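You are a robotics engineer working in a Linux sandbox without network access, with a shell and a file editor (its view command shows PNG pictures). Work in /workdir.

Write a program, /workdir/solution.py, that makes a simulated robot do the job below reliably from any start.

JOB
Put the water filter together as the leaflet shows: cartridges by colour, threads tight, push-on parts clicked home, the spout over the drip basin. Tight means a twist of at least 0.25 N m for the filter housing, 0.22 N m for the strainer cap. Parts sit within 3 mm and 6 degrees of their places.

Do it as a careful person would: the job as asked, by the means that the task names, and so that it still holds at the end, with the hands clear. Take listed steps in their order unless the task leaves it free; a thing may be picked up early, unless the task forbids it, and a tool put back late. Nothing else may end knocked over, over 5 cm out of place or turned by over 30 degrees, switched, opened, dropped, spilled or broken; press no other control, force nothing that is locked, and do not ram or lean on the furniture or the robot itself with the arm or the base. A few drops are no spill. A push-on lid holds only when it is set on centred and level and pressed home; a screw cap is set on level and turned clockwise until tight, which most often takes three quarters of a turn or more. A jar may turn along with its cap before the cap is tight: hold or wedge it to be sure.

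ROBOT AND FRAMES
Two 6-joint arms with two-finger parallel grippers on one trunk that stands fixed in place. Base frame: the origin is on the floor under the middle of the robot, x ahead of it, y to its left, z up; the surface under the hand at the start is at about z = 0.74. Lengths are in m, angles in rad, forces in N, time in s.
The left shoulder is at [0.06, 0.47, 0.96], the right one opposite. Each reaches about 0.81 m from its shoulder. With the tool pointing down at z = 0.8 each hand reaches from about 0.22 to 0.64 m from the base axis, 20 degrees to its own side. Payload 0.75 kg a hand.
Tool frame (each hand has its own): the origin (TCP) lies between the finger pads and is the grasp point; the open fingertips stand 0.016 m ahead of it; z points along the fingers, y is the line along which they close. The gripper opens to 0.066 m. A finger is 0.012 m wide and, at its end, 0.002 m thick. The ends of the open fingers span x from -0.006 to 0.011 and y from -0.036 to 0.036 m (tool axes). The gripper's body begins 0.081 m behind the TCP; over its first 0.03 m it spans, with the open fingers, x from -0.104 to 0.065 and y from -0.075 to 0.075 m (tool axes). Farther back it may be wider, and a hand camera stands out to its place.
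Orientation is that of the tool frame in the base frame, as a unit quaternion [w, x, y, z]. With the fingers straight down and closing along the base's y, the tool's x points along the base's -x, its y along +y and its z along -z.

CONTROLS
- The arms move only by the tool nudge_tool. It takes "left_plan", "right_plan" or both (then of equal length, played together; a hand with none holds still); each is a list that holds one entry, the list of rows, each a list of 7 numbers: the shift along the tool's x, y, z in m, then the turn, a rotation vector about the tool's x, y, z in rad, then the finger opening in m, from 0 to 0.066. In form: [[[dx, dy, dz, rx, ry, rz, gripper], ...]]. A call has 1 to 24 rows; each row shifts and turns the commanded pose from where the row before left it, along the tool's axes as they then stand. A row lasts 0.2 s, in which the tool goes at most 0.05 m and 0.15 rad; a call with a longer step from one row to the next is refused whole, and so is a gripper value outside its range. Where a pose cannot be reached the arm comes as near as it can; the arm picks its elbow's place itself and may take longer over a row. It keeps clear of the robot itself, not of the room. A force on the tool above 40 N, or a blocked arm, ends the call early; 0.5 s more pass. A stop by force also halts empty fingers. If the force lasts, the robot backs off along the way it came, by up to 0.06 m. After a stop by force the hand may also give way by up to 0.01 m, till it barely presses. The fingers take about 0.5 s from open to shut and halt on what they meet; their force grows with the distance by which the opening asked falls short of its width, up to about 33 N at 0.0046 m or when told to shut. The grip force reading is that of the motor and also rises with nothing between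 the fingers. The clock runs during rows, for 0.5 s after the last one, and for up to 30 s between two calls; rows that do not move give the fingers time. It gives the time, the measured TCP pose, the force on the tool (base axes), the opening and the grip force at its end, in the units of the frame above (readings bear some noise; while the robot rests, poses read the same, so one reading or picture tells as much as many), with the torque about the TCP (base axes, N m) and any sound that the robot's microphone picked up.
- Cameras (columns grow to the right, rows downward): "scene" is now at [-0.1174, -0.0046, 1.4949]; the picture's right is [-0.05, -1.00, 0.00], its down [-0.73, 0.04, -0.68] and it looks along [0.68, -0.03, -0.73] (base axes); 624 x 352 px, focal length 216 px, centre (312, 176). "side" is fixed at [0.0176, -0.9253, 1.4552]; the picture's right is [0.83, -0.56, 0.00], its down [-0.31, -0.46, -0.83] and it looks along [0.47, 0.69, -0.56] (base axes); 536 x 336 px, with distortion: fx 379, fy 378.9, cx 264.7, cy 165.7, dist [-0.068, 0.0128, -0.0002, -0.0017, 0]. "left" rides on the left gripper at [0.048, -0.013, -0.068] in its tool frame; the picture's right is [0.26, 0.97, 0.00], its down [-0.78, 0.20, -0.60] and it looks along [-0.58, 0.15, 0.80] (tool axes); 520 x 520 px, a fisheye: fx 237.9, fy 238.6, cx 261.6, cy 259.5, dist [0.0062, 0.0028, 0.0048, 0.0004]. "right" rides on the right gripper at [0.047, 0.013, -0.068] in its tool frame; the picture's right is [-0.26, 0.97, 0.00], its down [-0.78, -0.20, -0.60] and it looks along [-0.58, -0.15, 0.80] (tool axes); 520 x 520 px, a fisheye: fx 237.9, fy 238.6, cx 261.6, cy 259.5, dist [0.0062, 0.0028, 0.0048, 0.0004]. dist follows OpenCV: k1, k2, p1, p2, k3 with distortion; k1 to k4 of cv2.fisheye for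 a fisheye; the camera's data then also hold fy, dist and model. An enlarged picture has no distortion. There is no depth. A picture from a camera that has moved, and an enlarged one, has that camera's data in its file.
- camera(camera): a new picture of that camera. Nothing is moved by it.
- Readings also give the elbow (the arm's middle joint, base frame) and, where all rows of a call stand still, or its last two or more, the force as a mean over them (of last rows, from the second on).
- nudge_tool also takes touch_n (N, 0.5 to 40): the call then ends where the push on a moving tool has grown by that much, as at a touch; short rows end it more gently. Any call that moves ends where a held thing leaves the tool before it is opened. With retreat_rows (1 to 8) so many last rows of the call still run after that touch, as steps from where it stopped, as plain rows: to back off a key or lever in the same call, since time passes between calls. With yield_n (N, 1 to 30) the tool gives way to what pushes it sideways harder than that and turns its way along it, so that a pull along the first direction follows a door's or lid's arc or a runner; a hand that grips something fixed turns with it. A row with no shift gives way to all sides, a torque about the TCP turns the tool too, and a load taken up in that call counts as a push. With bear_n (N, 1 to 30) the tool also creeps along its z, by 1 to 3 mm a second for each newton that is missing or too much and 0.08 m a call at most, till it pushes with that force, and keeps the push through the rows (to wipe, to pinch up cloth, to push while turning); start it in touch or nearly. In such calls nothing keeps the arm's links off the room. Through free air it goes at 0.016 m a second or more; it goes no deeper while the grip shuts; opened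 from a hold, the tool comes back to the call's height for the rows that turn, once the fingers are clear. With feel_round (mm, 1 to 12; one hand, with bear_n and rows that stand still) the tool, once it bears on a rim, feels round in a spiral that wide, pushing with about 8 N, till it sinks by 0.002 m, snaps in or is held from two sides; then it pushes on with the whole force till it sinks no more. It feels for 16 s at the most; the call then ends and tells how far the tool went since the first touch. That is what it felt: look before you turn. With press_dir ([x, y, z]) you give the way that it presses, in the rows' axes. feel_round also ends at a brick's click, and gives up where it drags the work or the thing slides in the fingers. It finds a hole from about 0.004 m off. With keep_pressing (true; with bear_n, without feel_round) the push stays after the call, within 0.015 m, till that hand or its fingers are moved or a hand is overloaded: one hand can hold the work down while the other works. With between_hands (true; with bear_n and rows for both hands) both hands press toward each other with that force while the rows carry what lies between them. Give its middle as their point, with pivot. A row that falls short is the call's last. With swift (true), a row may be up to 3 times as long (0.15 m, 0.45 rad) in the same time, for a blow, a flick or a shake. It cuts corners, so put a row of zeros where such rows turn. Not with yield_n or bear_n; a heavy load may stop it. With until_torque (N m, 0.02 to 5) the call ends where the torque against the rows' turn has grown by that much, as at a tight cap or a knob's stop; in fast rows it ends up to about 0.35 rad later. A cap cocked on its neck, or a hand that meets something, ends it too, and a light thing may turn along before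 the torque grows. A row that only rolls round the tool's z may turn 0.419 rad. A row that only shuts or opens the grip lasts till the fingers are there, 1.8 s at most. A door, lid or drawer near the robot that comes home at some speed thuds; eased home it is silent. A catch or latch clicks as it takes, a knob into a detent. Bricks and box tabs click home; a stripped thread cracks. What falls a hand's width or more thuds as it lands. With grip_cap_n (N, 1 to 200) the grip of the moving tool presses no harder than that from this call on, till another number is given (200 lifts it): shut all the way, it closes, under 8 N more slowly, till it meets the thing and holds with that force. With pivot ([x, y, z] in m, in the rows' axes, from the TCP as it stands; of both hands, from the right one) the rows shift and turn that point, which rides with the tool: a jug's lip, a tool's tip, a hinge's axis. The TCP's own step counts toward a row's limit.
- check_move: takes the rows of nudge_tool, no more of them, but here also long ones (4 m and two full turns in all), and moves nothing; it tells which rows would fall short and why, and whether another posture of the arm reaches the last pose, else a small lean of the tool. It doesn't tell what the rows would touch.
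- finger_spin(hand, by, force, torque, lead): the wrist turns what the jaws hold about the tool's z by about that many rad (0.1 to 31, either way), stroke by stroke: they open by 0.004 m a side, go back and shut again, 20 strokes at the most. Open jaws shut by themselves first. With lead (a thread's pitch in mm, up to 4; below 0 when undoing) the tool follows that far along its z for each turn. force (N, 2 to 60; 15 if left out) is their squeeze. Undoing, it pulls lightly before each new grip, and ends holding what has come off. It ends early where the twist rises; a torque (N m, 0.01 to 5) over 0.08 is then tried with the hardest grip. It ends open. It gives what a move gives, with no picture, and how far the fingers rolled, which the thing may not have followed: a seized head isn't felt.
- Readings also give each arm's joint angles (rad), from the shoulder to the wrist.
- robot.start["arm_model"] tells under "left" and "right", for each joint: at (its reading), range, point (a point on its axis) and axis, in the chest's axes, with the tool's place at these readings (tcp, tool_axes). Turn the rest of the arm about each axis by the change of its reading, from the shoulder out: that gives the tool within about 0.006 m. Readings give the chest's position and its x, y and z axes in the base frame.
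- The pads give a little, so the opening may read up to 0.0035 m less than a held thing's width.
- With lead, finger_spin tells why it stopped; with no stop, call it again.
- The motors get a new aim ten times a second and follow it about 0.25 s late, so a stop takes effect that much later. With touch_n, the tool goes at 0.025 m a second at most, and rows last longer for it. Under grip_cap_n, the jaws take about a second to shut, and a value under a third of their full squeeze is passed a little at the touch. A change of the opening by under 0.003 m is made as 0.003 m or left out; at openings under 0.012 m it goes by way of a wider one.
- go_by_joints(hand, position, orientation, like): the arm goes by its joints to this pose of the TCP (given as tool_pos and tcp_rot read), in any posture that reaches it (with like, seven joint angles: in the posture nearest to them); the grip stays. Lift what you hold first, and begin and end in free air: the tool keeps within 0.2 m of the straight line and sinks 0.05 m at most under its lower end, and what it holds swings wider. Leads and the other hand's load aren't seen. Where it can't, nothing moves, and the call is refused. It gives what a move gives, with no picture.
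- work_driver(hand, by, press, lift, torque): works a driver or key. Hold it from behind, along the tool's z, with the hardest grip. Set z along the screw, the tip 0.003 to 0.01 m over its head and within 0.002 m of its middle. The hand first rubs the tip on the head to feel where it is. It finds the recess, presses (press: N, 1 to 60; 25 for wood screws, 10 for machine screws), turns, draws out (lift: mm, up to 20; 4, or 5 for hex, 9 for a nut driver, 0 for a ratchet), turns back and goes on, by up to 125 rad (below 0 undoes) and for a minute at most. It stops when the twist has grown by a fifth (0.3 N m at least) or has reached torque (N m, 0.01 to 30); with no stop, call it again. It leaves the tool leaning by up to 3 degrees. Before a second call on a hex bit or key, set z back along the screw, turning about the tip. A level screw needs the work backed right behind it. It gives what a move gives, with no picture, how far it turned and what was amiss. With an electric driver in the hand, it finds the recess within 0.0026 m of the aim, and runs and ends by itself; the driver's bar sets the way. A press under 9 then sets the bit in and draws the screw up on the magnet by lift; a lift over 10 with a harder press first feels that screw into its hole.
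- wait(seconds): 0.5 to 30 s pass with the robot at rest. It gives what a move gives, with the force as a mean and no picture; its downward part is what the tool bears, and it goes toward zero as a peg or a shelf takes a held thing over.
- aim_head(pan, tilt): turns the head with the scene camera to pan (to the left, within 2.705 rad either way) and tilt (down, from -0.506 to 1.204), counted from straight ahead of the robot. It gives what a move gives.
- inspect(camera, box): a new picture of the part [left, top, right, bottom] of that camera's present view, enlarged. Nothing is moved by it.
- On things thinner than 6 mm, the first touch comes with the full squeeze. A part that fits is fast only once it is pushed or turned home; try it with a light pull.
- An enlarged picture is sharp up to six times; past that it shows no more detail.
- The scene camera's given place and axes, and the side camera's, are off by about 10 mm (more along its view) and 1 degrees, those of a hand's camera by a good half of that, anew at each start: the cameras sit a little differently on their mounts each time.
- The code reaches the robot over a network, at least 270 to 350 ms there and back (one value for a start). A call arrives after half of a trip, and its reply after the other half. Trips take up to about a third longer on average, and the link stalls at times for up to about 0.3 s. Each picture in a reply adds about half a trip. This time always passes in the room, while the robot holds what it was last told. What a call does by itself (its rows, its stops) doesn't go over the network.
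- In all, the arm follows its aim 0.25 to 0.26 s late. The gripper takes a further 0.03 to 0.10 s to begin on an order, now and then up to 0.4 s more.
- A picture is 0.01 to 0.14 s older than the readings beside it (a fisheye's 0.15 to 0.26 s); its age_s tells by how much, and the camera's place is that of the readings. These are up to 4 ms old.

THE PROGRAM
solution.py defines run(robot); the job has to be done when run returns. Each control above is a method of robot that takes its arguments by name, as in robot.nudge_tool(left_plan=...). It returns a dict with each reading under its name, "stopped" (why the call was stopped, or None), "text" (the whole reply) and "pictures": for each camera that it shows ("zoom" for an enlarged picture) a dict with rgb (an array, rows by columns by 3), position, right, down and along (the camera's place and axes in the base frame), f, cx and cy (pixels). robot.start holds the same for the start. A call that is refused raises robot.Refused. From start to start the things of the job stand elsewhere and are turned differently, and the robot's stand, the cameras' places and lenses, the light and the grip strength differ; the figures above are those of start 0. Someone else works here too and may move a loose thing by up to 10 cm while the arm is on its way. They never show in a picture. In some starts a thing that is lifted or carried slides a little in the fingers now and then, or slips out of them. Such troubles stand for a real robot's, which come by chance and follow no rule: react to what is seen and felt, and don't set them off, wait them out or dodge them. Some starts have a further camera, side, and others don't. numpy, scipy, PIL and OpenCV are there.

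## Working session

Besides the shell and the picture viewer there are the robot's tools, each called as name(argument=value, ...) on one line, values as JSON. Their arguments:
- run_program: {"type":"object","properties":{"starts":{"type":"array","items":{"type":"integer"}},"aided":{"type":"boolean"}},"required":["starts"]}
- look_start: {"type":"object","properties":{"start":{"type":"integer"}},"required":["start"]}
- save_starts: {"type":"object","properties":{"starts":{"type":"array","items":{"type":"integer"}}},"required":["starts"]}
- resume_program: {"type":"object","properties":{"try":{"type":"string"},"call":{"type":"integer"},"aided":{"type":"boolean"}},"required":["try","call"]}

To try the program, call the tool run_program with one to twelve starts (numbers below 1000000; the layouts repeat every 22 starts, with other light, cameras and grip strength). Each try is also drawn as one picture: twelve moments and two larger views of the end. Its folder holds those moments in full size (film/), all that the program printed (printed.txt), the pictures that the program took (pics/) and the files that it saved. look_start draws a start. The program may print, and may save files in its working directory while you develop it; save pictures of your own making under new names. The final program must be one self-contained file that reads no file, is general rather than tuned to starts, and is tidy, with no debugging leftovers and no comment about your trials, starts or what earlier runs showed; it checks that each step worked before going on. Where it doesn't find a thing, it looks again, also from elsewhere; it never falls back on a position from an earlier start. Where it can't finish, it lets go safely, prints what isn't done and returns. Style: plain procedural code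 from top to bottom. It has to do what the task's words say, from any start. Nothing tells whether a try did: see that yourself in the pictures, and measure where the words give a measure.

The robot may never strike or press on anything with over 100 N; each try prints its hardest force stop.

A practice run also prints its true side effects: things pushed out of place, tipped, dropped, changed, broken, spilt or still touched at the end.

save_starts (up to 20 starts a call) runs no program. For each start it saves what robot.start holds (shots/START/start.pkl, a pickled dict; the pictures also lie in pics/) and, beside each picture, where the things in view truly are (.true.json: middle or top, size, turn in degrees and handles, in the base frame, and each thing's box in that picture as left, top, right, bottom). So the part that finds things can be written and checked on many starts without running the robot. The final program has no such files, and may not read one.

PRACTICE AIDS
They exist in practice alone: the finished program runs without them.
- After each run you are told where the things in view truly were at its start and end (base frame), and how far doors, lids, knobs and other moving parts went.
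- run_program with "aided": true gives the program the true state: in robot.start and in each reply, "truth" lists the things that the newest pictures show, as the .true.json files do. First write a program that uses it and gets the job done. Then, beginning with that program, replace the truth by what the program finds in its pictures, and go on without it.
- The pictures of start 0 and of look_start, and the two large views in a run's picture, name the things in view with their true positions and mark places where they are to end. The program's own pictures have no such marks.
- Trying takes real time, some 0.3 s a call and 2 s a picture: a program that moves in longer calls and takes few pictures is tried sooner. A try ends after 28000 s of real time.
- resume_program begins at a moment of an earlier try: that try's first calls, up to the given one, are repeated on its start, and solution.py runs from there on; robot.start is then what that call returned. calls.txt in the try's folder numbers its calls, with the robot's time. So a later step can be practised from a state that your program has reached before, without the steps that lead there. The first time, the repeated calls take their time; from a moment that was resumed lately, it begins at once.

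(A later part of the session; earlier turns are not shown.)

run_program(starts=[230,231,232,233,234,235,236,237,238,239])

```text
start 230: the program ran to its end; ended at 2016 s after 931 calls; force stops 0; side effects: none; picture: runs/035_start230/film.png
truly, at the start (base frame, m): seal ring middle [0.386, -0.369, 0.759], turned -117.0 degrees; sediment cartridge middle [0.5, 0.208, 0.784], turned -52.0 degrees; seal ring middle [0.351, -0.438, 0.759], turned -117.0 degrees; carbon cartridge middle [0.373, 0.284, 0.784], turned -43.0 degrees; seal ring middle [0.316, -0.508, 0.759], turned -117.0 degrees; membrane cartridge middle [0.604, 0.13, 0.784], turned -4.0 degrees; gauze strainer middle [0.447, 0.123, 0.756], turned 38.0 degrees; drip basin middle [0.721, -0.565, 0.75], turned 147.0 degrees; drip grid middle [0.534, -0.395, 0.75], turned 26.0 degrees; filter housing middle [0.389, 0.396, 0.769], turned 110.0 degrees; filter housing middle [0.633, 0.243, 0.769], turned 13.0 degrees; filter housing middle [0.718, 0.383, 0.769], turned 13.0 degrees; strainer cap middle [0.541, 0.353, 0.754], turned -72.0 degrees; inlet elbow middle [0.376, 0.196, 0.75], turned 71.0 degrees; tap knob middle [0.571, -0.629, 0.751], turned 37.0 degrees; swan-neck spout middle [0.663, -0.44, 0.835], turned -13.0 degrees
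truly, at the end (base frame, m): seal ring middle [0.563, 0.017, 0.776], turned -22.0 degrees; sediment cartridge middle [0.562, 0.016, 0.833], turned 9.0 degrees; seal ring middle [0.563, -0.069, 0.776], turned -17.0 degrees; carbon cartridge middle [0.561, -0.07, 0.833], turned -113.0 degrees; seal ring middle [0.562, -0.154, 0.776], turned 154.0 degrees; membrane cartridge middle [0.56, -0.155, 0.833], turned -63.0 degrees; gauze strainer middle [0.476, -0.044, 0.79], turned 71.0 degrees; drip basin middle [0.491, -0.249, 0.784], turned 179.0 degrees; drip grid middle [0.492, -0.248, 0.795], turned 90.0 degrees; filter housing middle [0.562, -0.07, 0.843], turned 124.0 degrees; filter housing middle [0.563, 0.015, 0.843], turned -130.0 degrees; filter housing middle [0.561, -0.155, 0.843], turned -110.0 degrees; strainer cap middle [0.476, -0.044, 0.797], turned -83.0 degrees; inlet elbow middle [0.477, 0.041, 0.792], turned -91.0 degrees; tap knob middle [0.475, -0.154, 0.785], turned 107.0 degrees; swan-neck spout middle [0.539, -0.25, 0.855], turned -90.0 degrees

start 231: the program ran to its end; ended at 1999 s after 976 calls; force stops 0; side effects: none; picture: runs/035_start231/film.png
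truly, at the start (base frame, m): seal ring middle [0.369, -0.173, 0.759], turned -86.0 degrees; sediment cartridge middle [0.568, 0.286, 0.784], turned -160.0 degrees; seal ring middle [0.375, -0.251, 0.759], turned -86.0 degrees; carbon cartridge middle [0.404, 0.373, 0.784], turned -114.0 degrees; seal ring middle [0.38, -0.329, 0.759], turned -86.0 degrees; membrane cartridge middle [0.629, 0.233, 0.784], turned -89.0 degrees; gauze strainer middle [0.515, 0.352, 0.756], turned 55.0 degrees; drip basin middle [0.498, -0.354, 0.75], turned -89.0 degrees; drip grid middle [0.484, -0.267, 0.75], turned -52.0 degrees; filter housing middle [0.304, 0.267, 0.769], turned 177.0 degrees; filter housing middle [0.734, 0.312, 0.769], turned -141.0 degrees; filter housing middle [0.46, 0.257, 0.769], turned 141.0 degrees; strainer cap middle [0.368, -0.066, 0.754], turned 122.0 degrees; inlet elbow middle [0.645, 0.416, 0.75], turned -41.0 degrees; tap knob middle [0.517, -0.528, 0.751], turned 1.0 degrees; swan-neck spout middle [0.687, -0.239, 0.835], turned -6.0 degrees
truly, at the end (base frame, m): seal ring middle [0.56, -0.053, 0.776], turned -38.0 degrees; sediment cartridge middle [0.557, 0.117, 0.833], turned -168.0 degrees; seal ring middle [0.559, 0.033, 0.776], turned 170.0 degrees; carbon cartridge middle [0.559, 0.032, 0.833], turned -81.0 degrees; seal ring middle [0.557, 0.117, 0.776], turned -9.0 degrees; membrane cartridge middle [0.56, -0.053, 0.833], turned -68.0 degrees; gauze strainer middle [0.471, 0.056, 0.79], turned 17.0 degrees; drip basin middle [0.491, -0.15, 0.784], turned -89.0 degrees; drip grid middle [0.492, -0.15, 0.795], turned -89.0 degrees; filter housing middle [0.559, -0.053, 0.843], turned -110.0 degrees; filter housing middle [0.558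, 0.032, 0.843], turned 156.0 degrees; filter housing middle [0.557, 0.117, 0.843], turned 129.0 degrees; strainer cap middle [0.472, 0.056, 0.797], turned 142.0 degrees; inlet elbow middle [0.471, 0.141, 0.792], turned -90.0 degrees; tap knob middle [0.473, -0.054, 0.785], turned 21.0 degrees; swan-neck spout middle [0.539, -0.149, 0.855], turned -89.0 degrees

start 232: the program ran to its end; ended at 1965 s after 913 calls; force stops 0; side effects: none; picture: runs/035_start232/film.png
truly, at the start (base frame, m): seal ring middle [0.384, -0.27, 0.759], turned -119.0 degrees; sediment cartridge middle [0.675, 0.343, 0.784], turned -99.0 degrees; seal ring middle [0.346, -0.338, 0.759], turned -119.0 degrees; carbon cartridge middle [0.756, 0.307, 0.784], turned -161.0 degrees; seal ring middle [0.308, -0.406, 0.759], turned -119.0 degrees; membrane cartridge middle [0.587, 0.218, 0.784], turned -103.0 degrees; gauze strainer middle [0.399, 0.244, 0.756], turned 22.0 degrees; drip basin middle [0.618, -0.373, 0.75], turned -123.0 degrees; drip grid middle [0.736, -0.467, 0.75], turned 85.0 degrees; filter housing middle [0.607, 0.318, 0.769], turned 88.0 degrees; filter housing middle [0.342, 0.383, 0.769], turned -143.0 degrees; filter housing middle [0.647, 0.473, 0.769], turned 130.0 degrees; strainer cap middle [0.504, 0.255, 0.754], turned 177.0 degrees; inlet elbow middle [0.51, 0.382, 0.75], turned -40.0 degrees; tap knob middle [0.384, -0.132, 0.751], turned 100.0 degrees; swan-neck spout middle [0.751, -0.314, 0.835], turned -23.0 degrees
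truly, at the end (base frame, m): seal ring middle [0.56, 0.031, 0.776], turned -138.0 degrees; sediment cartridge middle [0.558, 0.116, 0.833], turned -119.0 degrees; seal ring middle [0.558, 0.116, 0.776], turned -46.0 degrees; carbon cartridge middle [0.558, 0.031, 0.833], turned -161.0 degrees; seal ring middle [0.56, -0.055, 0.776], turned -20.0 degrees; membrane cartridge middle [0.559, -0.054, 0.833], turned -64.0 degrees; gauze strainer middle [0.474, 0.055, 0.79], turned 61.0 degrees; drip basin middle [0.491, -0.149, 0.784], turned -180.0 degrees; drip grid middle [0.492, -0.148, 0.795], turned -180.0 degrees; filter housing middle [0.559, 0.116, 0.843], turned 115.0 degrees; filter housing middle [0.56, -0.054, 0.843], turned 156.0 degrees; filter housing middle [0.559, 0.031, 0.843], turned 110.0 degrees; strainer cap middle [0.473, 0.055, 0.797], turned 161.0 degrees; inlet elbow middle [0.472, 0.14, 0.792], turned -88.0 degrees; tap knob middle [0.474, -0.055, 0.785], turned 79.0 degrees; swan-neck spout middle [0.539, -0.151, 0.855], turned -87.0 degrees

start 233: the program ran to its end; ended at 2085 s after 1034 calls; force stops 0; side effects: none; picture: runs/035_start233/film.png
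truly, at the start (base frame, m): seal ring middle [0.475, -0.327, 0.759], turned -90.0 degrees; sediment cartridge middle [0.556, 0.224, 0.784], turned 128.0 degrees; seal ring middle [0.475, -0.405, 0.759], turned -90.0 degrees; carbon cartridge middle [0.568, 0.348, 0.784], turned -41.0 degrees; seal ring middle [0.475, -0.483, 0.759], turned -90.0 degrees; membrane cartridge middle [0.676, 0.04, 0.784], turned -177.0 degrees; gauze strainer middle [0.506, 0.319, 0.756], turned -42.0 degrees; drip basin middle [0.626, -0.553, 0.75], turned 101.0 degrees; drip grid middle [0.289, -0.434, 0.75], turned -113.0 degrees; filter housing middle [0.435, 0.279, 0.769], turned 101.0 degrees; filter housing middle [0.716, 0.185, 0.805], turned -50.0 degrees; filter housing middle [0.679, 0.427, 0.769], turned 142.0 degrees; strainer cap middle [0.483, 0.423, 0.754], turned -136.0 degrees; inlet elbow middle [0.667, 0.323, 0.75], turned 117.0 degrees; tap knob middle [0.327, -0.077, 0.751], turned -28.0 degrees; swan-neck spout middle [0.661, -0.269, 0.835], turned -4.0 degrees
truly, at the end (base frame, m): seal ring middle [0.561, 0.068, 0.776], turned 4.0 degrees; sediment cartridge middle [0.56, 0.067, 0.833], turned 138.0 degrees; seal ring middle [0.561, -0.018, 0.776], turned -16.0 degrees; carbon cartridge middle [0.561, -0.018, 0.833], turned 39.0 degrees; seal ring middle [0.562, -0.103, 0.776], turned -84.0 degrees; membrane cartridge middle [0.561, -0.103, 0.833], turned 162.0 degrees; gauze strainer middle [0.473, 0.007, 0.79], turned -66.0 degrees; drip basin middle [0.492, -0.198, 0.784], turned 90.0 degrees; drip grid middle [0.493, -0.198, 0.795], turned -180.0 degrees; filter housing middle [0.561, -0.103, 0.843], turned -106.0 degrees; filter housing middle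 [0.56, -0.018, 0.843], turned -76.0 degrees; filter housing middle [0.56, 0.067, 0.843], turned 153.0 degrees; strainer cap middle [0.474, 0.007, 0.797], turned 127.0 degrees; inlet elbow middle [0.473, 0.092, 0.792], turned -90.0 degrees; tap knob middle [0.475, -0.103, 0.785], turned -9.0 degrees; swan-neck spout middle [0.54, -0.197, 0.855], turned -90.0 degrees

start 234: the program ran to its end; ended at 2151 s after 976 calls; force stops 0; side effects: none; picture: runs/035_start234/film.png
truly, at the start (base frame, m): seal ring middle [0.39, -0.217, 0.759], turned -115.0 degrees; sediment cartridge middle [0.492, 0.43, 0.784], turned -74.0 degrees; seal ring middle [0.357, -0.287, 0.759], turned -115.0 degrees; carbon cartridge middle [0.628, 0.452, 0.784], turned -82.0 degrees; seal ring middle [0.323, -0.358, 0.759], turned -115.0 degrees; membrane cartridge middle [0.545, 0.299, 0.784], turned -121.0 degrees; gauze strainer middle [0.623, 0.373, 0.756], turned -11.0 degrees; drip basin middle [0.562, -0.334, 0.75], turned 84.0 degrees; drip grid middle [0.51, -0.414, 0.75], turned 106.0 degrees; filter housing middle [0.383, 0.424, 0.769], turned -139.0 degrees; filter housing middle [0.537, 0.553, 0.769], turned -97.0 degrees; filter housing middle [0.72, 0.423, 0.769], turned -63.0 degrees; strainer cap middle [0.402, 0.046, 0.754], turned 112.0 degrees; inlet elbow middle [0.302, 0.061, 0.75], turned -177.0 degrees; tap knob middle [0.747, -0.258, 0.751], turned 45.0 degrees; swan-neck spout middle [0.67, -0.278, 0.835], turned 0.0 degrees
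truly, at the end (base frame, m): seal ring middle [0.565, 0.079, 0.776], turned -42.0 degrees; sediment cartridge middle [0.566, 0.163, 0.833], turned -95.0 degrees; seal ring middle [0.566, 0.163, 0.776], turned -42.0 degrees; carbon cartridge middle [0.565, 0.078, 0.833], turned -122.0 degrees; seal ring middle [0.563, -0.007, 0.776], turned 163.0 degrees; membrane cartridge middle [0.564, -0.007, 0.833], turned -71.0 degrees; gauze strainer middle [0.478, 0.104, 0.79], turned -43.0 degrees; drip basin middle [0.492, -0.101, 0.784], turned 89.0 degrees; drip grid middle [0.493, -0.1, 0.795], turned 89.0 degrees; filter housing middle [0.566, 0.163, 0.843], turned -141.0 degrees; filter housing middle [0.565, 0.078, 0.843], turned 76.0 degrees; filter housing middle [0.563, -0.007, 0.843], turned -155.0 degrees; strainer cap middle [0.479, 0.104, 0.797], turned 123.0 degrees; inlet elbow middle [0.48, 0.189, 0.792], turned -91.0 degrees; tap knob middle [0.477, -0.006, 0.785], turned 124.0 degrees; swan-neck spout middle [0.54, -0.101, 0.855], turned -92.0 degrees

start 235: the program ran to its end; ended at 363 s after 135 calls; force stops 0; side effects: none; picture: runs/035_start235/film.png
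truly, at the start (base frame, m): seal ring middle [0.487, -0.3, 0.759], turned -92.0 degrees; sediment cartridge middle [0.583, 0.228, 0.784], turned 94.0 degrees; seal ring middle [0.485, -0.378, 0.759], turned -92.0 degrees; carbon cartridge middle [0.454, 0.296, 0.784], turned 167.0 degrees; seal ring middle [0.482, -0.456, 0.759], turned -92.0 degrees; membrane cartridge middle [0.374, 0.208, 0.784], turned -105.0 degrees; gauze strainer middle [0.705, 0.298, 0.756], turned 84.0 degrees; drip basin middle [0.582, -0.31, 0.75], turned -94.0 degrees; drip grid middle [0.367, -0.461, 0.75], turned 42.0 degrees; filter housing middle [0.665, 0.147, 0.769], turned 86.0 degrees; filter housing middle [0.519, 0.482, 0.769], turned 171.0 degrees; filter housing middle [0.812, 0.384, 0.769], turned -176.0 degrees; strainer cap middle [0.586, 0.402, 0.754], turned 48.0 degrees; inlet elbow middle [0.414, 0.42, 0.75], turned 161.0 degrees; tap knob middle [0.66, -0.419, 0.751], turned -115.0 degrees; swan-neck spout middle [0.667, -0.314, 0.835], turned 2.0 degrees
truly, at the end (base frame, m): seal ring middle [0.487, -0.3, 0.759], turned -92.0 degrees; sediment cartridge middle [0.583, 0.228, 0.784], turned 94.0 degrees; seal ring middle [0.485, -0.378, 0.759], turned -92.0 degrees; carbon cartridge middle [0.454, 0.296, 0.784], turned 167.0 degrees; seal ring middle [0.564, 0.109, 0.787], turned -32.0 degrees; membrane cartridge middle [0.374, 0.208, 0.784], turned -105.0 degrees; gauze strainer middle [0.705, 0.298, 0.756], turned 84.0 degrees; drip basin middle [0.582, -0.31, 0.75], turned -94.0 degrees; drip grid middle [0.367, -0.461, 0.75], turned 42.0 degrees; filter housing middle [0.665, 0.147, 0.769], turned 86.0 degrees; filter housing middle [0.519, 0.482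, 0.769], turned 171.0 degrees; filter housing middle [0.812, 0.384, 0.769], turned -176.0 degrees; strainer cap middle [0.586, 0.402, 0.754], turned 48.0 degrees; inlet elbow middle [0.414, 0.42, 0.75], turned 161.0 degrees; tap knob middle [0.66, -0.419, 0.751], turned -115.0 degrees; swan-neck spout middle [0.667, -0.314, 0.835], turned 2.0 degrees
Not done: ring, ring, ring, sediment, carbon, membrane, housing, housing, housing, gauze, cap, knob, elbow, basin, grid, spout

start 236: the program ran to its end; ended at 1972 s after 962 calls; force stops 0; side effects: none; picture: runs/035_start236/film.png
truly, at the start (base frame, m): seal ring middle [0.475, -0.377, 0.759], turned -90.0 degrees; sediment cartridge middle [0.304, 0.051, 0.784], turned 172.0 degrees; seal ring middle [0.475, -0.455, 0.759], turned -90.0 degrees; carbon cartridge middle [0.318, 0.16, 0.784], turned -46.0 degrees; seal ring middle [0.475, -0.533, 0.759], turned -90.0 degrees; membrane cartridge middle [0.501, 0.145, 0.784], turned -13.0 degrees; gauze strainer middle [0.416, 0.098, 0.756], turned 52.0 degrees; drip basin middle [0.62, -0.46, 0.75], turned 88.0 degrees; drip grid middle [0.682, -0.591, 0.75], turned 69.0 degrees; filter housing middle [0.607, 0.119, 0.769], turned -14.0 degrees; filter housing middle [0.778, 0.293, 0.769], turned -35.0 degrees; filter housing middle [0.527, 0.382, 0.769], turned 80.0 degrees; strainer cap middle [0.351, 0.266, 0.754], turned -82.0 degrees; inlet elbow middle [0.537, 0.271, 0.75], turned -27.0 degrees; tap knob middle [0.401, -0.389, 0.751], turned 11.0 degrees; swan-neck spout middle [0.752, -0.387, 0.835], turned 9.0 degrees
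truly, at the end (base frame, m): seal ring middle [0.56, 0.016, 0.776], turned -15.0 degrees; sediment cartridge middle [0.559, 0.016, 0.833], turned -97.0 degrees; seal ring middle [0.56, -0.153, 0.776], turned -50.0 degrees; carbon cartridge middle [0.559, -0.07, 0.833], turned -75.0 degrees; seal ring middle [0.56, -0.068, 0.776], turned -83.0 degrees; membrane cartridge middle [0.559, -0.154, 0.833], turned -83.0 degrees; gauze strainer middle [0.474, -0.045, 0.79], turned 22.0 degrees; drip basin middle [0.491, -0.25, 0.784], turned 90.0 degrees; drip grid middle [0.492, -0.249, 0.795], turned 90.0 degrees; filter housing middle [0.56, 0.016, 0.843], turned 146.0 degrees; filter housing middle [0.56, -0.154, 0.843], turned -176.0 degrees; filter housing middle [0.56, -0.069, 0.843], turned 125.0 degrees; strainer cap middle [0.474, -0.044, 0.797], turned -22.0 degrees; inlet elbow middle [0.474, 0.041, 0.792], turned -91.0 degrees; tap knob middle [0.474, -0.154, 0.785], turned 100.0 degrees; swan-neck spout middle [0.538, -0.25, 0.855], turned -90.0 degrees

start 237: the program ran to its end; ended at 2244 s after 1070 calls; force stops 0; side effects: none; picture: runs/035_start237/film.png
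truly, at the start (base frame, m): seal ring middle [0.479, -0.291, 0.759], turned -89.0 degrees; sediment cartridge middle [0.687, 0.262, 0.784], turned 86.0 degrees; seal ring middle [0.48, -0.369, 0.759], turned -89.0 degrees; carbon cartridge middle [0.297, 0.336, 0.784], turned 41.0 degrees; seal ring middle [0.481, -0.447, 0.759], turned -89.0 degrees; membrane cartridge middle [0.455, 0.232, 0.784], turned -75.0 degrees; gauze strainer middle [0.654, 0.405, 0.756], turned 150.0 degrees; drip basin middle [0.584, -0.283, 0.75], turned -74.0 degrees; drip grid middle [0.363, -0.215, 0.75], turned 45.0 degrees; filter housing middle [0.606, 0.235, 0.769], turned -74.0 degrees; filter housing middle [0.751, 0.396, 0.769], turned -15.0 degrees; filter housing middle [0.309, 0.137, 0.769], turned 108.0 degrees; strainer cap middle [0.503, 0.436, 0.754], turned -107.0 degrees; inlet elbow middle [0.524, 0.504, 0.75], turned -110.0 degrees; tap knob middle [0.594, -0.532, 0.751], turned -103.0 degrees; swan-neck spout middle [0.696, -0.367, 0.835], turned -12.0 degrees
truly, at the end (base frame, m): seal ring middle [0.569, 0.029, 0.776], turned -7.0 degrees; sediment cartridge middle [0.569, 0.114, 0.833], turned 66.0 degrees; seal ring middle [0.568, -0.057, 0.776], turned -19.0 degrees; carbon cartridge middle [0.568, 0.029, 0.833], turned 101.0 degrees; seal ring middle [0.569, 0.114, 0.776], turned -43.0 degrees; membrane cartridge middle [0.567, -0.056, 0.833], turned -96.0 degrees; gauze strainer middle [0.482, 0.054, 0.79], turned 121.0 degrees; drip basin middle [0.497, -0.15, 0.784], turned -91.0 degrees; drip grid middle [0.498, -0.15, 0.795], turned -1.0 degrees; filter housing middle [0.569, 0.114, 0.843], turned 88.0 degrees; filter housing middle [0.567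, -0.056, 0.843], turned -166.0 degrees; filter housing middle [0.568, 0.029, 0.843], turned 105.0 degrees; strainer cap middle [0.482, 0.055, 0.797], turned -119.0 degrees; inlet elbow middle [0.483, 0.14, 0.792], turned -88.0 degrees; tap knob middle [0.481, -0.055, 0.785], turned -43.0 degrees; swan-neck spout middle [0.544, -0.152, 0.855], turned -89.0 degrees

start 238: the program ran to its end; ended at 2510 s after 1192 calls; force stops 0; side effects: none; picture: runs/035_start238/film.png
truly, at the start (base frame, m): seal ring middle [0.475, -0.277, 0.759], turned -90.0 degrees; sediment cartridge middle [0.606, 0.383, 0.784], turned -171.0 degrees; seal ring middle [0.475, -0.355, 0.759], turned -90.0 degrees; carbon cartridge middle [0.738, 0.384, 0.784], turned -148.0 degrees; seal ring middle [0.475, -0.433, 0.759], turned -90.0 degrees; membrane cartridge middle [0.565, 0.225, 0.784], turned -90.0 degrees; gauze strainer middle [0.405, 0.136, 0.756], turned -42.0 degrees; drip basin middle [0.606, -0.438, 0.75], turned -83.0 degrees; drip grid middle [0.762, -0.459, 0.75], turned -149.0 degrees; filter housing middle [0.679, 0.251, 0.769], turned -5.0 degrees; filter housing middle [0.499, 0.272, 0.769], turned -69.0 degrees; filter housing middle [0.616, 0.487, 0.769], turned -64.0 degrees; strainer cap middle [0.3, 0.269, 0.754], turned -119.0 degrees; inlet elbow middle [0.36, 0.438, 0.75], turned -147.0 degrees; tap knob middle [0.401, -0.431, 0.751], turned 167.0 degrees; swan-neck spout middle [0.738, -0.34, 0.835], turned -28.0 degrees
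truly, at the end (base frame, m): seal ring middle [0.563, 0.031, 0.776], turned -21.0 degrees; sediment cartridge middle [0.562, 0.115, 0.833], turned 159.0 degrees; seal ring middle [0.562, -0.054, 0.776], turned -18.0 degrees; carbon cartridge middle [0.562, 0.03, 0.833], turned -158.0 degrees; seal ring middle [0.562, 0.114, 0.776], turned -47.0 degrees; membrane cartridge middle [0.561, -0.055, 0.833], turned -149.0 degrees; drip basin middle [0.492, -0.149, 0.784], turned -90.0 degrees; drip grid middle [0.493, -0.149, 0.795], turned 180.0 degrees; filter housing middle [0.561, -0.055, 0.843], turned -88.0 degrees; filter housing middle [0.562, 0.115, 0.843], turned 94.0 degrees; filter housing middle [0.561, 0.03, 0.843], turned 122.0 degrees; strainer cap middle [0.476, 0.055, 0.797], turned -72.0 degrees; inlet elbow middle [0.476, 0.14, 0.792], turned -89.0 degrees; tap knob middle [0.475, -0.055, 0.785], turned -84.0 degrees; swan-neck spout middle [0.539, -0.15, 0.855], turned -91.0 degrees; simmer ring middle [0.31, 0.88, 0.756], turned -90.0 degrees

start 239: the program ran to its end; ended at 2025 s after 924 calls; force stops 0; side effects: none; picture: runs/035_start239/film.png
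truly, at the start (base frame, m): seal ring middle [0.389, -0.293, 0.759], turned -115.0 degrees; sediment cartridge middle [0.565, 0.305, 0.784], turned -90.0 degrees; seal ring middle [0.356, -0.364, 0.759], turned -115.0 degrees; carbon cartridge middle [0.495, 0.491, 0.784], turned 149.0 degrees; seal ring middle [0.323, -0.434, 0.759], turned -115.0 degrees; membrane cartridge middle [0.623, 0.257, 0.784], turned 26.0 degrees; gauze strainer middle [0.503, 0.231, 0.756], turned 47.0 degrees; drip basin middle [0.57, -0.333, 0.75], turned -86.0 degrees; drip grid middle [0.496, -0.326, 0.75], turned -180.0 degrees; filter housing middle [0.761, 0.373, 0.769], turned -166.0 degrees; filter housing middle [0.567, 0.384, 0.769], turned 164.0 degrees; filter housing middle [0.285, 0.207, 0.769], turned -37.0 degrees; strainer cap middle [0.422, 0.224, 0.754], turned -5.0 degrees; inlet elbow middle [0.391, 0.316, 0.75], turned 100.0 degrees; tap knob middle [0.636, -0.499, 0.751], turned 180.0 degrees; swan-neck spout middle [0.69, -0.322, 0.835], turned 13.0 degrees
truly, at the end (base frame, m): seal ring middle [0.557, 0.116, 0.776], turned -29.0 degrees; sediment cartridge middle [0.558, 0.117, 0.833], turned -108.0 degrees; seal ring middle [0.561, -0.053, 0.776], turned -30.0 degrees; carbon cartridge middle [0.559, 0.032, 0.833], turned 149.0 degrees; seal ring middle [0.56, 0.032, 0.776], turned 161.0 degrees; membrane cartridge middle [0.56, -0.053, 0.833], turned 48.0 degrees; drip basin middle [0.492, -0.15, 0.784], turned -89.0 degrees; drip grid middle [0.493, -0.15, 0.795], turned -179.0 degrees; filter housing middle [0.558, 0.032, 0.843], turned 14.0 degrees; filter housing middle [0.56, -0.053, 0.843], turned 127.0 degrees; filter housing middle [0.557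, 0.117, 0.843], turned 83.0 degrees; strainer cap middle [0.472, 0.055, 0.797], turned 25.0 degrees; inlet elbow middle [0.47, 0.14, 0.792], turned -85.0 degrees; tap knob middle [0.474, -0.055, 0.785], turned -134.0 degrees; swan-neck spout middle [0.54, -0.149, 0.855], turned -89.0 degrees; simmer ring middle [0.31, 0.88, 0.756], turned -90.0 degrees
```

```bash
cd /workdir; cp solution.py solution_034.py.bak; cat runs/035_start235/printed.txt; tail -62 runs/035_start235/calls.txt | tr '\n' ';'; echo; ls runs/035_start235/pics/*.png | xargs -n1 basename | tr '\n' ' '; cat tools/pics.py
```

```text
Not done: ring, ring, ring, sediment, carbon, membrane, housing, housing, housing, gauze, cap, knob, elbow, basin, grid, spout
74 217.5 s nudge_tool;75 218.9 s nudge_tool;76 220.0 s go_by_joints;77 226.1 s nudge_tool;78 227.4 s nudge_tool;79 227.8 s camera;80 228.6 s inspect;81 230.3 s nudge_tool;82 232.3 s nudge_tool;83 233.6 s nudge_tool;84 236.7 s nudge_tool;85 238.5 s nudge_tool;86 242.6 s nudge_tool;87 244.8 s nudge_tool;88 249.8 s nudge_tool;89 251.7 s nudge_tool;90 252.0 s camera;91 252.6 s inspect;92 254.7 s nudge_tool;93 255.7 s go_by_joints;94 257.4 s nudge_tool;95 263.5 s nudge_tool;96 264.7 s nudge_tool;97 265.8 s go_by_joints;98 266.1 s inspect;99 266.7 s inspect;100 267.2 s inspect;101 267.7 s inspect;102 268.2 s inspect;103 268.7 s inspect;104 279.2 s nudge_tool;105 279.5 s camera;106 284.4 s nudge_tool;107 284.8 s camera;108 290.4 s nudge_tool;109 290.8 s camera;110 297.5 s nudge_tool;111 298.5 s go_by_joints;112 303.6 s nudge_tool;113 303.9 s camera;114 307.8 s nudge_tool;115 308.2 s camera;116 313.3 s nudge_tool;117 313.6 s camera;118 320.3 s nudge_tool;119 321.4 s go_by_joints;120 325.2 s nudge_tool;121 325.5 s camera;122 330.5 s nudge_tool;123 330.8 s camera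;124 336.6 s nudge_tool;125 337.0 s camera;126 342.4 s nudge_tool;127 343.5 s go_by_joints;128 347.7 s nudge_tool;129 348.0 s camera;130 352.2 s nudge_tool;131 352.5 s camera;132 357.1 s nudge_tool;133 357.4 s camera;134 362.1 s nudge_tool;135 363.2 s go_by_joints;
000_left.png 000_right.png 000_scene.png 000_side.png 008_scene.png 009_zoom.png 010_zoom.png 011_zoom.png 012_zoom.png 013_zoom.png 014_zoom.png 015_zoom.png 019_left.png 021_left.png 024_left.png 026_left.png 029_left.png 031_left.png 034_left.png 036_left.png 044_right.png 046_right.png 049_right.png 051_right.png 054_right.png 056_right.png 059_right.png 061_right.png 067_right.png 068_zoom.png 078_right.png 097_left.png 098_zoom.png 110_left.png 111_zoom.png 119_zoom.png 120_zoom.png 121_zoom.png 122_zoom.png 123_zoom.png 124_zoom.png 127_left.png 129_left.png 131_left.png 136_right.png 138_right.png 141_right.png 145_left.png 148_left.png 150_left.png 154_right.png 157_right.png 159_right.png import sys,glob,cv2,numpy as np
sys.path.insert(0,'/workdir/tools'); from picmap import pic_of
# pics.py size cols run_start:call ...
S=int(sys.argv[1]); ims=[]
for a in sys.argv[3:]:
    r,ns=a.split(':')
    for n in ns.split(','):
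        f=pic_of(r,n); im=cv2.imread(f)
        if im.shape[0]==im.shape[1]: im=im[::-1,::-1]
        im=cv2.convertScaleAbs(cv2.resize(im,None,fx=S/max(im.shape),fy=S/max(im.shape),interpolation=cv2.INTER_AREA),alpha=1.3); cv2.putText(im,'%s:%s'%(r,n),(3,14),0,0.45,(0,255,255),1,cv2.LINE_AA); ims.append(im)
c=int(sys.argv[2]); W=np.zeros((S*((len(ims)+c-1)//c),S*c,3),np.uint8)
for k,i in enumerate(ims): W[k//c*S:k//c*S+i.shape[0],k%c*S:k%c*S+i.shape[1]]=i
cv2.imwrite('/workdir/view/a.png',W)
```

```bash
cd /workdir && cat src/i_handling.py src/ia_freeing.py
```

```text
# ---------------------------------------------------------------- seeing what the hand works on


def hidden_by(hand, view, *left_out):
    """All that a hand's picture shows besides some parts: the table, the other things and the fingers."""
    return TABLE + surroundings(*left_out) + moved(view["tool"], fingers(ARMS[hand]["gap"]))


def fit_part(views, kind, T, others, spread, reach):
    motion, share, count, _ = fit(views, moved(T, SHAPES[kind]), others, T[:3, 3], np.diag(spread), reach)
    return motion @ T, share * min(count / 30, 1)


def look_at(robot, hand, kind, T):
    """An enlarged picture of a part at T, or of its lower end if it is tall."""
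    points = apply(T, surface_points(kind))
    return look_closely(robot, hand, points[points[:, 2] < points[:, 2].min() + 0.09])


def locate_stand(hand, view, stand):
    """Finds exactly where a stand is, and with it what rests on it."""
    load, stand["last"] = [part for part in ROOM["parts"] if part["T"] is not None and rests_on(stand, part)], stand["T"]
    score, T = find_part(view, stand, hidden_by(hand, view, stand, *load), 0.13)
    if score > CONVINCING:
        for thing in (stand, *load):
            thing["T"] = spun_like(stand["kind"], T, stand["last"]) @ inv(stand["last"]) @ thing["T"]


def lose(part, T):
    """Notes that a part has to be looked for again, since it couldn't be seen or got at where it was thought to be."""
    part.update(T=None, last=part["T"], level=False, missed=part["missed"] + [T])


def locate(robot, hand, part):
    """Finds exactly where a part rests, from where the hand is. False if it is not about where it was expected."""
    kind, expected, stand = part["kind"], part["T"], stand_of(part["kind"])
    view = classify(balanced(look(robot, hand)))
    if rests_on(stand, part):
        locate_stand(hand, view, stand)
    part["last"] = part["T"]
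    others = hidden_by(hand, view, part)
    score, T = find_part(view, part, others, 0.13)
    if score < CONVINCING:
        lose(part, expected)
        return False
    tilt = 0.03 if kind == "spout" or not part["level"] else 0.01
    part["T"] = fit_part([view, look_at(robot, hand, kind, T)], kind, T, others, [0.002, 0.002, 0.001, tilt, tilt, 0.05], 12)[0]
    part["missed"] = []
    off = difference(spun_like(kind, part["T"], expected), expected)
    return np.linalg.norm(off[:3]) < 0.025 and np.linalg.norm(off[3:]) < 15 * DEG


def fit_held(views, kind, T, others):
    """Where a held part is: about at T, unless the pictures show that it has slid or tipped. None if they don't show it."""
    at, solids = views[0]["tool"], SHAPES[kind]
    pinch = apply(at, [FINGER_X, 0, 0.008])
    pads = apply(at, [(FINGER_X + x, 0, z) for x in (-0.005, 0, 0.005) for z in (-0.008, -0.002, 0.004, 0.01, 0.015)])

    def laid(guess, spread, reach):
        freedom = np.diag(spread) @ np.kron(np.eye(2), at[:3, :3].T)
        motion, share, count, _ = fit(views, moved(guess, solids), others, pinch, freedom, reach)
        share *= distance_to(moved(motion @ guess, solids), pads).min() < 0.001
        return (share - 0.2) * count ** 0.75, share * min(count / 60, 1), motion @ guess

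    firm, guesses = laid(T, [0.001, 0.0005, 0.001, 0.003, 0.01, 0.008], 10), [T]
    if firm[1] < 0.6:
        ways = [turned_about(pinch, turn(angle * DEG * at[:3, 1])) @ T for angle in range(-54, 55, 6)]
        places = grid_of(np.arange(-0.012, 0.013, 0.002), np.arange(-0.006, 0.031, 0.002)) @ at[:3, [0, 2, 1]].T
        places = places[distance_to(moved(T, solids), pads - places[:, None]).min(1) < 0.002]
        guesses += [T for _, T in search(unexplained(classify(balanced(views[0])), others), solids, ways, places, np.inf)[:5]]
        guesses += [T @ pose(along * UP) for along in np.arange(-0.024, 0.013, 0.006) if kind == "spout"]
    slid = max([laid(guess, [0.004, 0.0007, 0.004, 0.03, 0.12, 0.05], 32) for guess in guesses], key=lambda option: option[0])
    _, share, T = slid if slid[0] > firm[0] and slid[1] > 1.1 * firm[1] + 0.02 else firm
    return T if share > 0.3 else None


def see_grip(hand, views):
    """Notes how the held part lies in the fingers. A ring that is squashed out of shape is taken to lie as it was gripped."""
    arm, at = ARMS[hand], views[0]["tool"]
    if arm["holds"]["kind"] != "ring" or arm["gap"] > 0.05:
        T = fit_held(views, arm["holds"]["kind"], at @ arm["grip"], hidden_by(hand, views[0]))
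        arm["grip"] = arm["grip"] if T is None else inv(at) @ T


def see_base(hand, views):
    """The base's pose as this hand sees it from where it is, or as noted if it is hidden. Notes where the base has slid to."""
    arm, at = ARMS[hand], views[0]["tool"]
    around = TABLE + moved(at, fingers(arm["gap"]))
    around += [solid for part in ROOM["parts"] if part["T"] is not None and not part["on"]
               for solid in moved(held_pose(hand) if part is arm["holds"] else part["T"], SHAPES[part["kind"]])]
    load = [solid for part in ROOM["parts"] if part["on"] for solid in moved(inv(ROOM["base"]), shape_of(part))]
    best = (0.4, ROOM["base"])
    for within in (0, 0.03, 0.13):
        start = seek_base(classify(balanced(views[0])), around, within) if within else ROOM["base"]
        if start is not None:
            freedom = np.diag([0.003, 0.003, 0.002, 0.006, 0.006, 0.012])
            motion, share, count, _ = fit(views, moved(start, BASE), around + moved(start, load), at[:3, 3], freedom, 16)
            best = max(best, (share * min(count / 40, 1), motion @ start), key=lambda option: option[0])
        if best[0] > 0.55:
            break
    shift_base(best[1])
    return best[1]


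def as_if_exact(views, base):
    """The views with their cameras moved so that the base, which they show at this pose, lies where it is noted."""
    return [dict(view, T=ROOM["base"] @ inv(base) @ view["T"], tool=ROOM["base"] @ inv(base) @ view["tool"]) for view in views]


# ---------------------------------------------------------------- taking parts and setting them down

SQUEEZE, TOUCH = dict(ring=8, gauze=12), 4


def held_pose(hand):
    return tool(hand) @ ARMS[hand]["grip"]


def above_table(at):
    """The tool's pose, raised if its fingertips would touch the table."""
    corners = apply(at, [(FINGER_X + x, y, FINGER_END) for x in (-0.006, 0.006) for y in (-0.03, 0.03)])
    return shifted(at, max(TABLE_TOP + 0.0003 - corners[:, 2].min(), 0) * UP)


def approach(robot, hand, at, width):
    """Brings the open fingers from their backed-off pose round a part."""
    ARMS[hand]["opening"] = opening_for(width)
    slide(robot, hand, at @ pose([0, 0, -0.035]))
    slide(robot, hand, at, stride=0.008)
    trim(robot, hand, at, np.array([0, 0, 0.01]))


def back_off(robot, hand):
    slide(robot, hand, tool(hand) @ pose([0, 0, -BACK_OFF]))


def still_held(robot, hand):
    """Whether the fingers hold the part where they should, as their opening shows. If not they open, and it counts as lost."""
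    arm = ARMS[hand]
    if arm["holds"] is not None and (arm["slipped"] or not 0.36 * arm["width"] < arm["gap"] < arm["width"] + 0.007):
        T, part = held_pose(hand), arm["holds"]
        part.update(T=None, last=shifted(on_table(part["kind"], T[:3, :3]), T[:3, 3] * [1, 1, 0]), level=False, on=False)
        arm["holds"] = None
        set_opening(robot, hand, WIDE_OPEN, grip_cap_n=200)
    return arm["holds"] is not None


def take(robot, hand, part, at, width):
    """Grips a part with the tool at a pose, corrected by a look from near by, and lifts it."""
    arm = ARMS[hand]
    grip, expected = inv(at) @ part["T"], part["T"]
    arm["opening"] = WIDE_OPEN
    travel(robot, hand, angles_for(hand, at @ pose([0, 0, -BACK_OFF])))
    if not locate(robot, hand, part):
        return False
    if len(spins(part["kind"])) > 4:
        part["T"] = pose(part["T"][:3, 3], turn_onto(expected[:3, 2], part["T"][:3, 2]) @ expected[:3, :3])
    else:
        part["T"] = spun_like(part["kind"], part["T"], expected)
    at = above_table(part["T"] @ inv(grip))
    if np.isinf(strain(angles_for(hand, at), True)):
        return False
    approach(robot, hand, at, width)
    if part["kind"] == "ring" and not rests_on(stand_of("ring"), part):
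        push(robot, hand, np.array([FINGER_X, 0, FINGER_END]), TOUCH)
    set_opening(robot, hand, 0, grip_cap_n=SQUEEZE.get(part["kind"], 200))
    missed = difference(inv(tool(hand)) @ at, np.eye(4)) * [1, 0, 1, 0, 1, 0]
    arm.update(holds=part, grip=twist(missed, np.zeros(3)) @ inv(at) @ part["T"], width=width, taken_at=tool(hand), slipped=False)
    if not still_held(robot, hand):
        back_off(robot, hand)
        return False
    slide(robot, hand, shifted(tool(hand), lift_for(part) * UP), stride=0.008)
    return still_held(robot, hand)


def let_go(robot, hand):
    """Opens the fingers and backs off the way they came."""
    arm = ARMS[hand]
    ease(robot, hand)
    arm["holds"]["T"] = held_pose(hand)
    set_opening(robot, hand, opening_for(arm["width"]), grip_cap_n=200)
    arm["holds"] = None
    back_off(robot, hand)


def best_pose(hand, places, rise):
    """Of some places, each with a cost, the pose for the held part that suits the arm best; None if none will do."""
    arm = ARMS[hand]
    poses = [(T @ pose(R=rot_z(spin)), extra) for T, extra in places for spin in spins(arm["holds"]["kind"])]
    for lenient in (False, True) if poses else ():
        tools = np.array([T for T, _ in poses]) @ inv(arm["grip"])
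        cost = tool_costs(hand, tools, arm["width"], surroundings(), rise, lenient) + [extra for _, extra in poses]
        if np.isfinite(cost.min()):
            return poses[cost.argmin()][0]
    return None


def carry(robot, hand, places, rise):
    """Carries the held part to over the best of some places. Returns its pose there, None if that can't be done."""
    T = best_pose(hand, places, rise)
    if T is not None:
        travel(robot, hand, angles_for(hand, shifted(T, rise * UP) @ inv(ARMS[hand]["grip"])))
    return T if still_held(robot, hand) else None


def height_over(hand, T):
    return (held_pose(hand) - T)[2, 3]


def touch_down(robot, hand, T):
    """Lowers the held part step by step till it rests on something, which should be when it is at T."""
    slide(robot, hand, shifted(tool(hand), -0.008 * UP), stride=0.004)
    asked = height_over(hand, T)
    while asked > -0.004 and height_over(hand, T) - asked < 0.006 and still_held(robot, hand):
        step = min(asked + 0.0045, 0.007)
        glide(robot, hand, -step * UP)
        asked -= step


def put_down(robot, hand, place=None):
    """Sets the held part down: at this place or, if it has slid so that this won't do, at any free one or where it was taken."""
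    arm = ARMS[hand]
    part, T = arm["holds"], None
    for _ in range(3):
        T = None if place is None else carry(robot, hand, [(place, 0)], LIFT)
        for lying in (False, True):
            if T is None and still_held(robot, hand):
                T = carry(robot, hand, [(free, 0) for free in resting_places(part["kind"], lying, surroundings())], LIFT)
        before, place = arm["grip"], T
        if T is None:
            break
        see_grip(hand, [look(robot, hand)])
        if (abs(difference(arm["grip"], before)) < np.repeat([0.006, 3 * DEG], 3)).all():
            break
    if T is None and still_held(robot, hand):
        T = arm["taken_at"] @ arm["grip"]
        travel(robot, hand, angles_for(hand, shifted(arm["taken_at"], LIFT * UP)))
    if still_held(robot, hand):
        touch_down(robot, hand, T)
    if still_held(robot, hand):
        let_go(robot, hand)
        part.update(T=shifted(T, (part["T"] - T)[:3, 3] * [1, 1, 0]), level=True)
# ---------------------------------------------------------------- getting at parts that can't be gripped where they are

DRAWING_FORCE = 5


def least_cost(part, solids):
    """What the easiest grip on a part costs among these solids."""
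    return take_costs(part, solids)[0].min()


def shift_part(robot, part, coming=()):
    """Moves a part to a free place where it can be taken even when more solids have come. False if there is no way to."""
    kind, solids = part["kind"], surroundings(part)
    here, tools = take_costs(part, solids)
    places = places_for(part, [*solids, *coming]) if np.isfinite(here).any() else []
    cost = np.array([here + [grip_costs(hand, kind, T, [*solids, *coming], np.isfinite(here).any(0))[0] for hand in SIDE] for T in places])
    if not np.isfinite(cost).any():
        return False
    place, side, grip = np.unravel_index(cost.argmin(), cost.shape)
    if take(robot, list(SIDE)[side], part, tools[side, grip], grips(kind)[1][grip]):
        put_down(robot, list(SIDE)[side], places[place])
    return True


def make_room(robot, part, others):
    """Moves aside one of these other parts that bars the grip which would be the easiest on a part without them. False if none does."""
    cost, tools = take_costs(part, surroundings(part, *others))
    side, grip = np.unravel_index(cost.argmin(), cost.shape)
    hand, at, width = list(SIDE)[side], tools[side, grip], grips(part["kind"])[1][grip]
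    kept_free = [cyl(0.11, TABLE_TOP, TABLE_TOP + 0.02, "unknown", apply(at, -0.08 * UP)[:2])]
    return np.isfinite(cost.min()) and any(shift_part(robot, other, kept_free) for other in others
                                           if np.isinf(tool_costs(hand, at[None], width, shape_of(other), LIFT)[0]))


def touching(place):
    """The tool's poses in which the lowest corner of its fingertips is at a place, and that corner for each."""
    azimuth, lean = np.reshape(np.meshgrid(np.arange(-90, 91, 7.5) * DEG, np.arange(0, 68, 7.5) * DEG), (2, -1))
    corners = np.array([FINGER_X, 0, FINGER_END]) + np.minimum(lean / (12 * DEG), 1)[:, None] * [0.0055, 0, 0]
    return pose(place, leaning(azimuth, lean)) @ pose(-corners), corners


def stands_tall(part):
    return part["kind"] != "spout" and np.ptp(apply(part["T"], surface_points(part["kind"]))[:, 2]) > 0.07


def plan_drawing(part, solids):
    """How to draw a part to where it can be gripped, or nearer: the hand, the tool's pose, the pinch's width (0: pressed on), the shift."""
    points = apply(part["T"], surface_points(part["kind"]))
    middle, top = points.mean(0), points[:, 2].max()
    if stands_tall(part) or np.ptp(points, axis=0).max() < 0.045:
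        width, places = 0.048, [[*middle[:2], max(middle[2] - 0.003, top - 0.016)]]
    else:
        width, places = 0, [[*apply(part["T"], z * UP)[:2], top] for z in (-0.03, 0, 0.03)]
    tools, best = np.vstack([touching(place)[0] for place in places]), (np.inf, None)
    for hand in SIDE:
        here, outward = tool_costs(hand, tools, width, solids, 0.02, True), (part["T"][:3, 3] - shoulder(hand)) * [1, 1, 0]
        for shift in rot_z(np.arange(0, 360, 20) * DEG)[..., 0] * 0.04 if np.isfinite(here.min()) else ():
            if clearance(shifted(part["T"], np.outer([0.5, 1], shift)), part_balls(part["kind"]), solids, -1).min() > 0.004:
                cost = here + tool_costs(hand, shifted(tools, shift), width, solids, 0.02, True)
                gain = -shift @ unit(outward) * (np.linalg.norm(outward) > 0.62)
                then = min(least_cost(dict(part, T=shifted(part["T"], shift)), solids), 15 if gain > 0.02 else np.inf)
                best = min(best, (0.2 * cost.min() + then - 200 * gain, (hand, tools[cost.argmin()], width, shift)), key=lambda way: way[0])
    return best[1]


def draw(robot, part):
    """Draws a part along the table: pinched if it is small or stands, else under the fingertips. False if there is no way to."""
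    plan, expected = plan_drawing(part, surroundings(part)), part["T"]
    if plan is None:
        return False
    hand, at, width, shift = plan
    ARMS[hand]["opening"] = WIDE_OPEN
    travel(robot, hand, within_reach(hand, at @ pose([0, 0, -BACK_OFF])))
    if locate(robot, hand, part):
        at = shifted(at, (part["T"] - expected)[:3, 3])
        approach(robot, hand, shifted(at, 0.005 * UP * (not width)), width)
        if width:
            set_opening(robot, hand, 0, grip_cap_n=200)
        raised = shifted(at, 0.006 * UP * stands_tall(part))
        across = straight_line(raised, shifted(raised, shift), 0.004)
        path = angles_for(hand, np.array([at, raised, raised, *across, shifted(at, shift), shifted(at, shift)]))
        path = path + SOFTNESS * torques_for(hand, np.array([FINGER_X, 0, FINGER_END]), 0 if width else DRAWING_FORCE)
        follow(robot, hand, path, free=False)
        set_opening(robot, hand, opening_for(width))
        slide(robot, hand, shifted(tool(hand), 0.025 * UP), stride=0.006)
        ARMS[hand]["opening"] = WIDE_OPEN
        back_off(robot, hand)
        part["T"] = shifted(part["T"], 0.6 * shift)
        locate(robot, hand, part)
    return True


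def free_up(robot, part):
    """Makes one move towards being able to grip a part; False if there is none. The spout can't stand, so it is the last to be moved."""
    others = [other for other in loose_parts() if other is not part and other["T"] is not None]
    return (make_room(robot, part, [other for other in others if other["kind"] != "spout"]) or draw(robot, part)
            or make_room(robot, part, others))


def barred(part, coming):
    """Whether a part can't be gripped as it is, or solids that are to come would make that much harder; other loose parts aside."""
    solids = surroundings(*loose_parts())
    now = least_cost(part, solids)
    return np.isinf(now) or least_cost(part, solids + coming) > max(10, now + 3)


def clear_the_way(robot, steps):
    """Moves to the front of the table those parts that the cartridges and housings, once they are on, would bar the way to."""
    if any(part["T"] is None for part in loose_parts()):
        survey(robot)
    for part in [part for part in loose_parts() if part["kind"] != "spout"]:
        its_turn = max(k for k, step in enumerate(steps) if step[0] == part["kind"])
        coming = [solid for kind, place, height, _, _ in steps[:its_turn] if height > 0.05
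                  for solid in moved(ROOM["base"] @ pose([*place, height]), SHAPES[kind])]
        for _ in range(6 if coming else 0):
            if part["T"] is None and not find_again(robot, part) or not barred(part, coming):
                break
            if not (shift_part(robot, part, coming) or free_up(robot, part)):
                break
```

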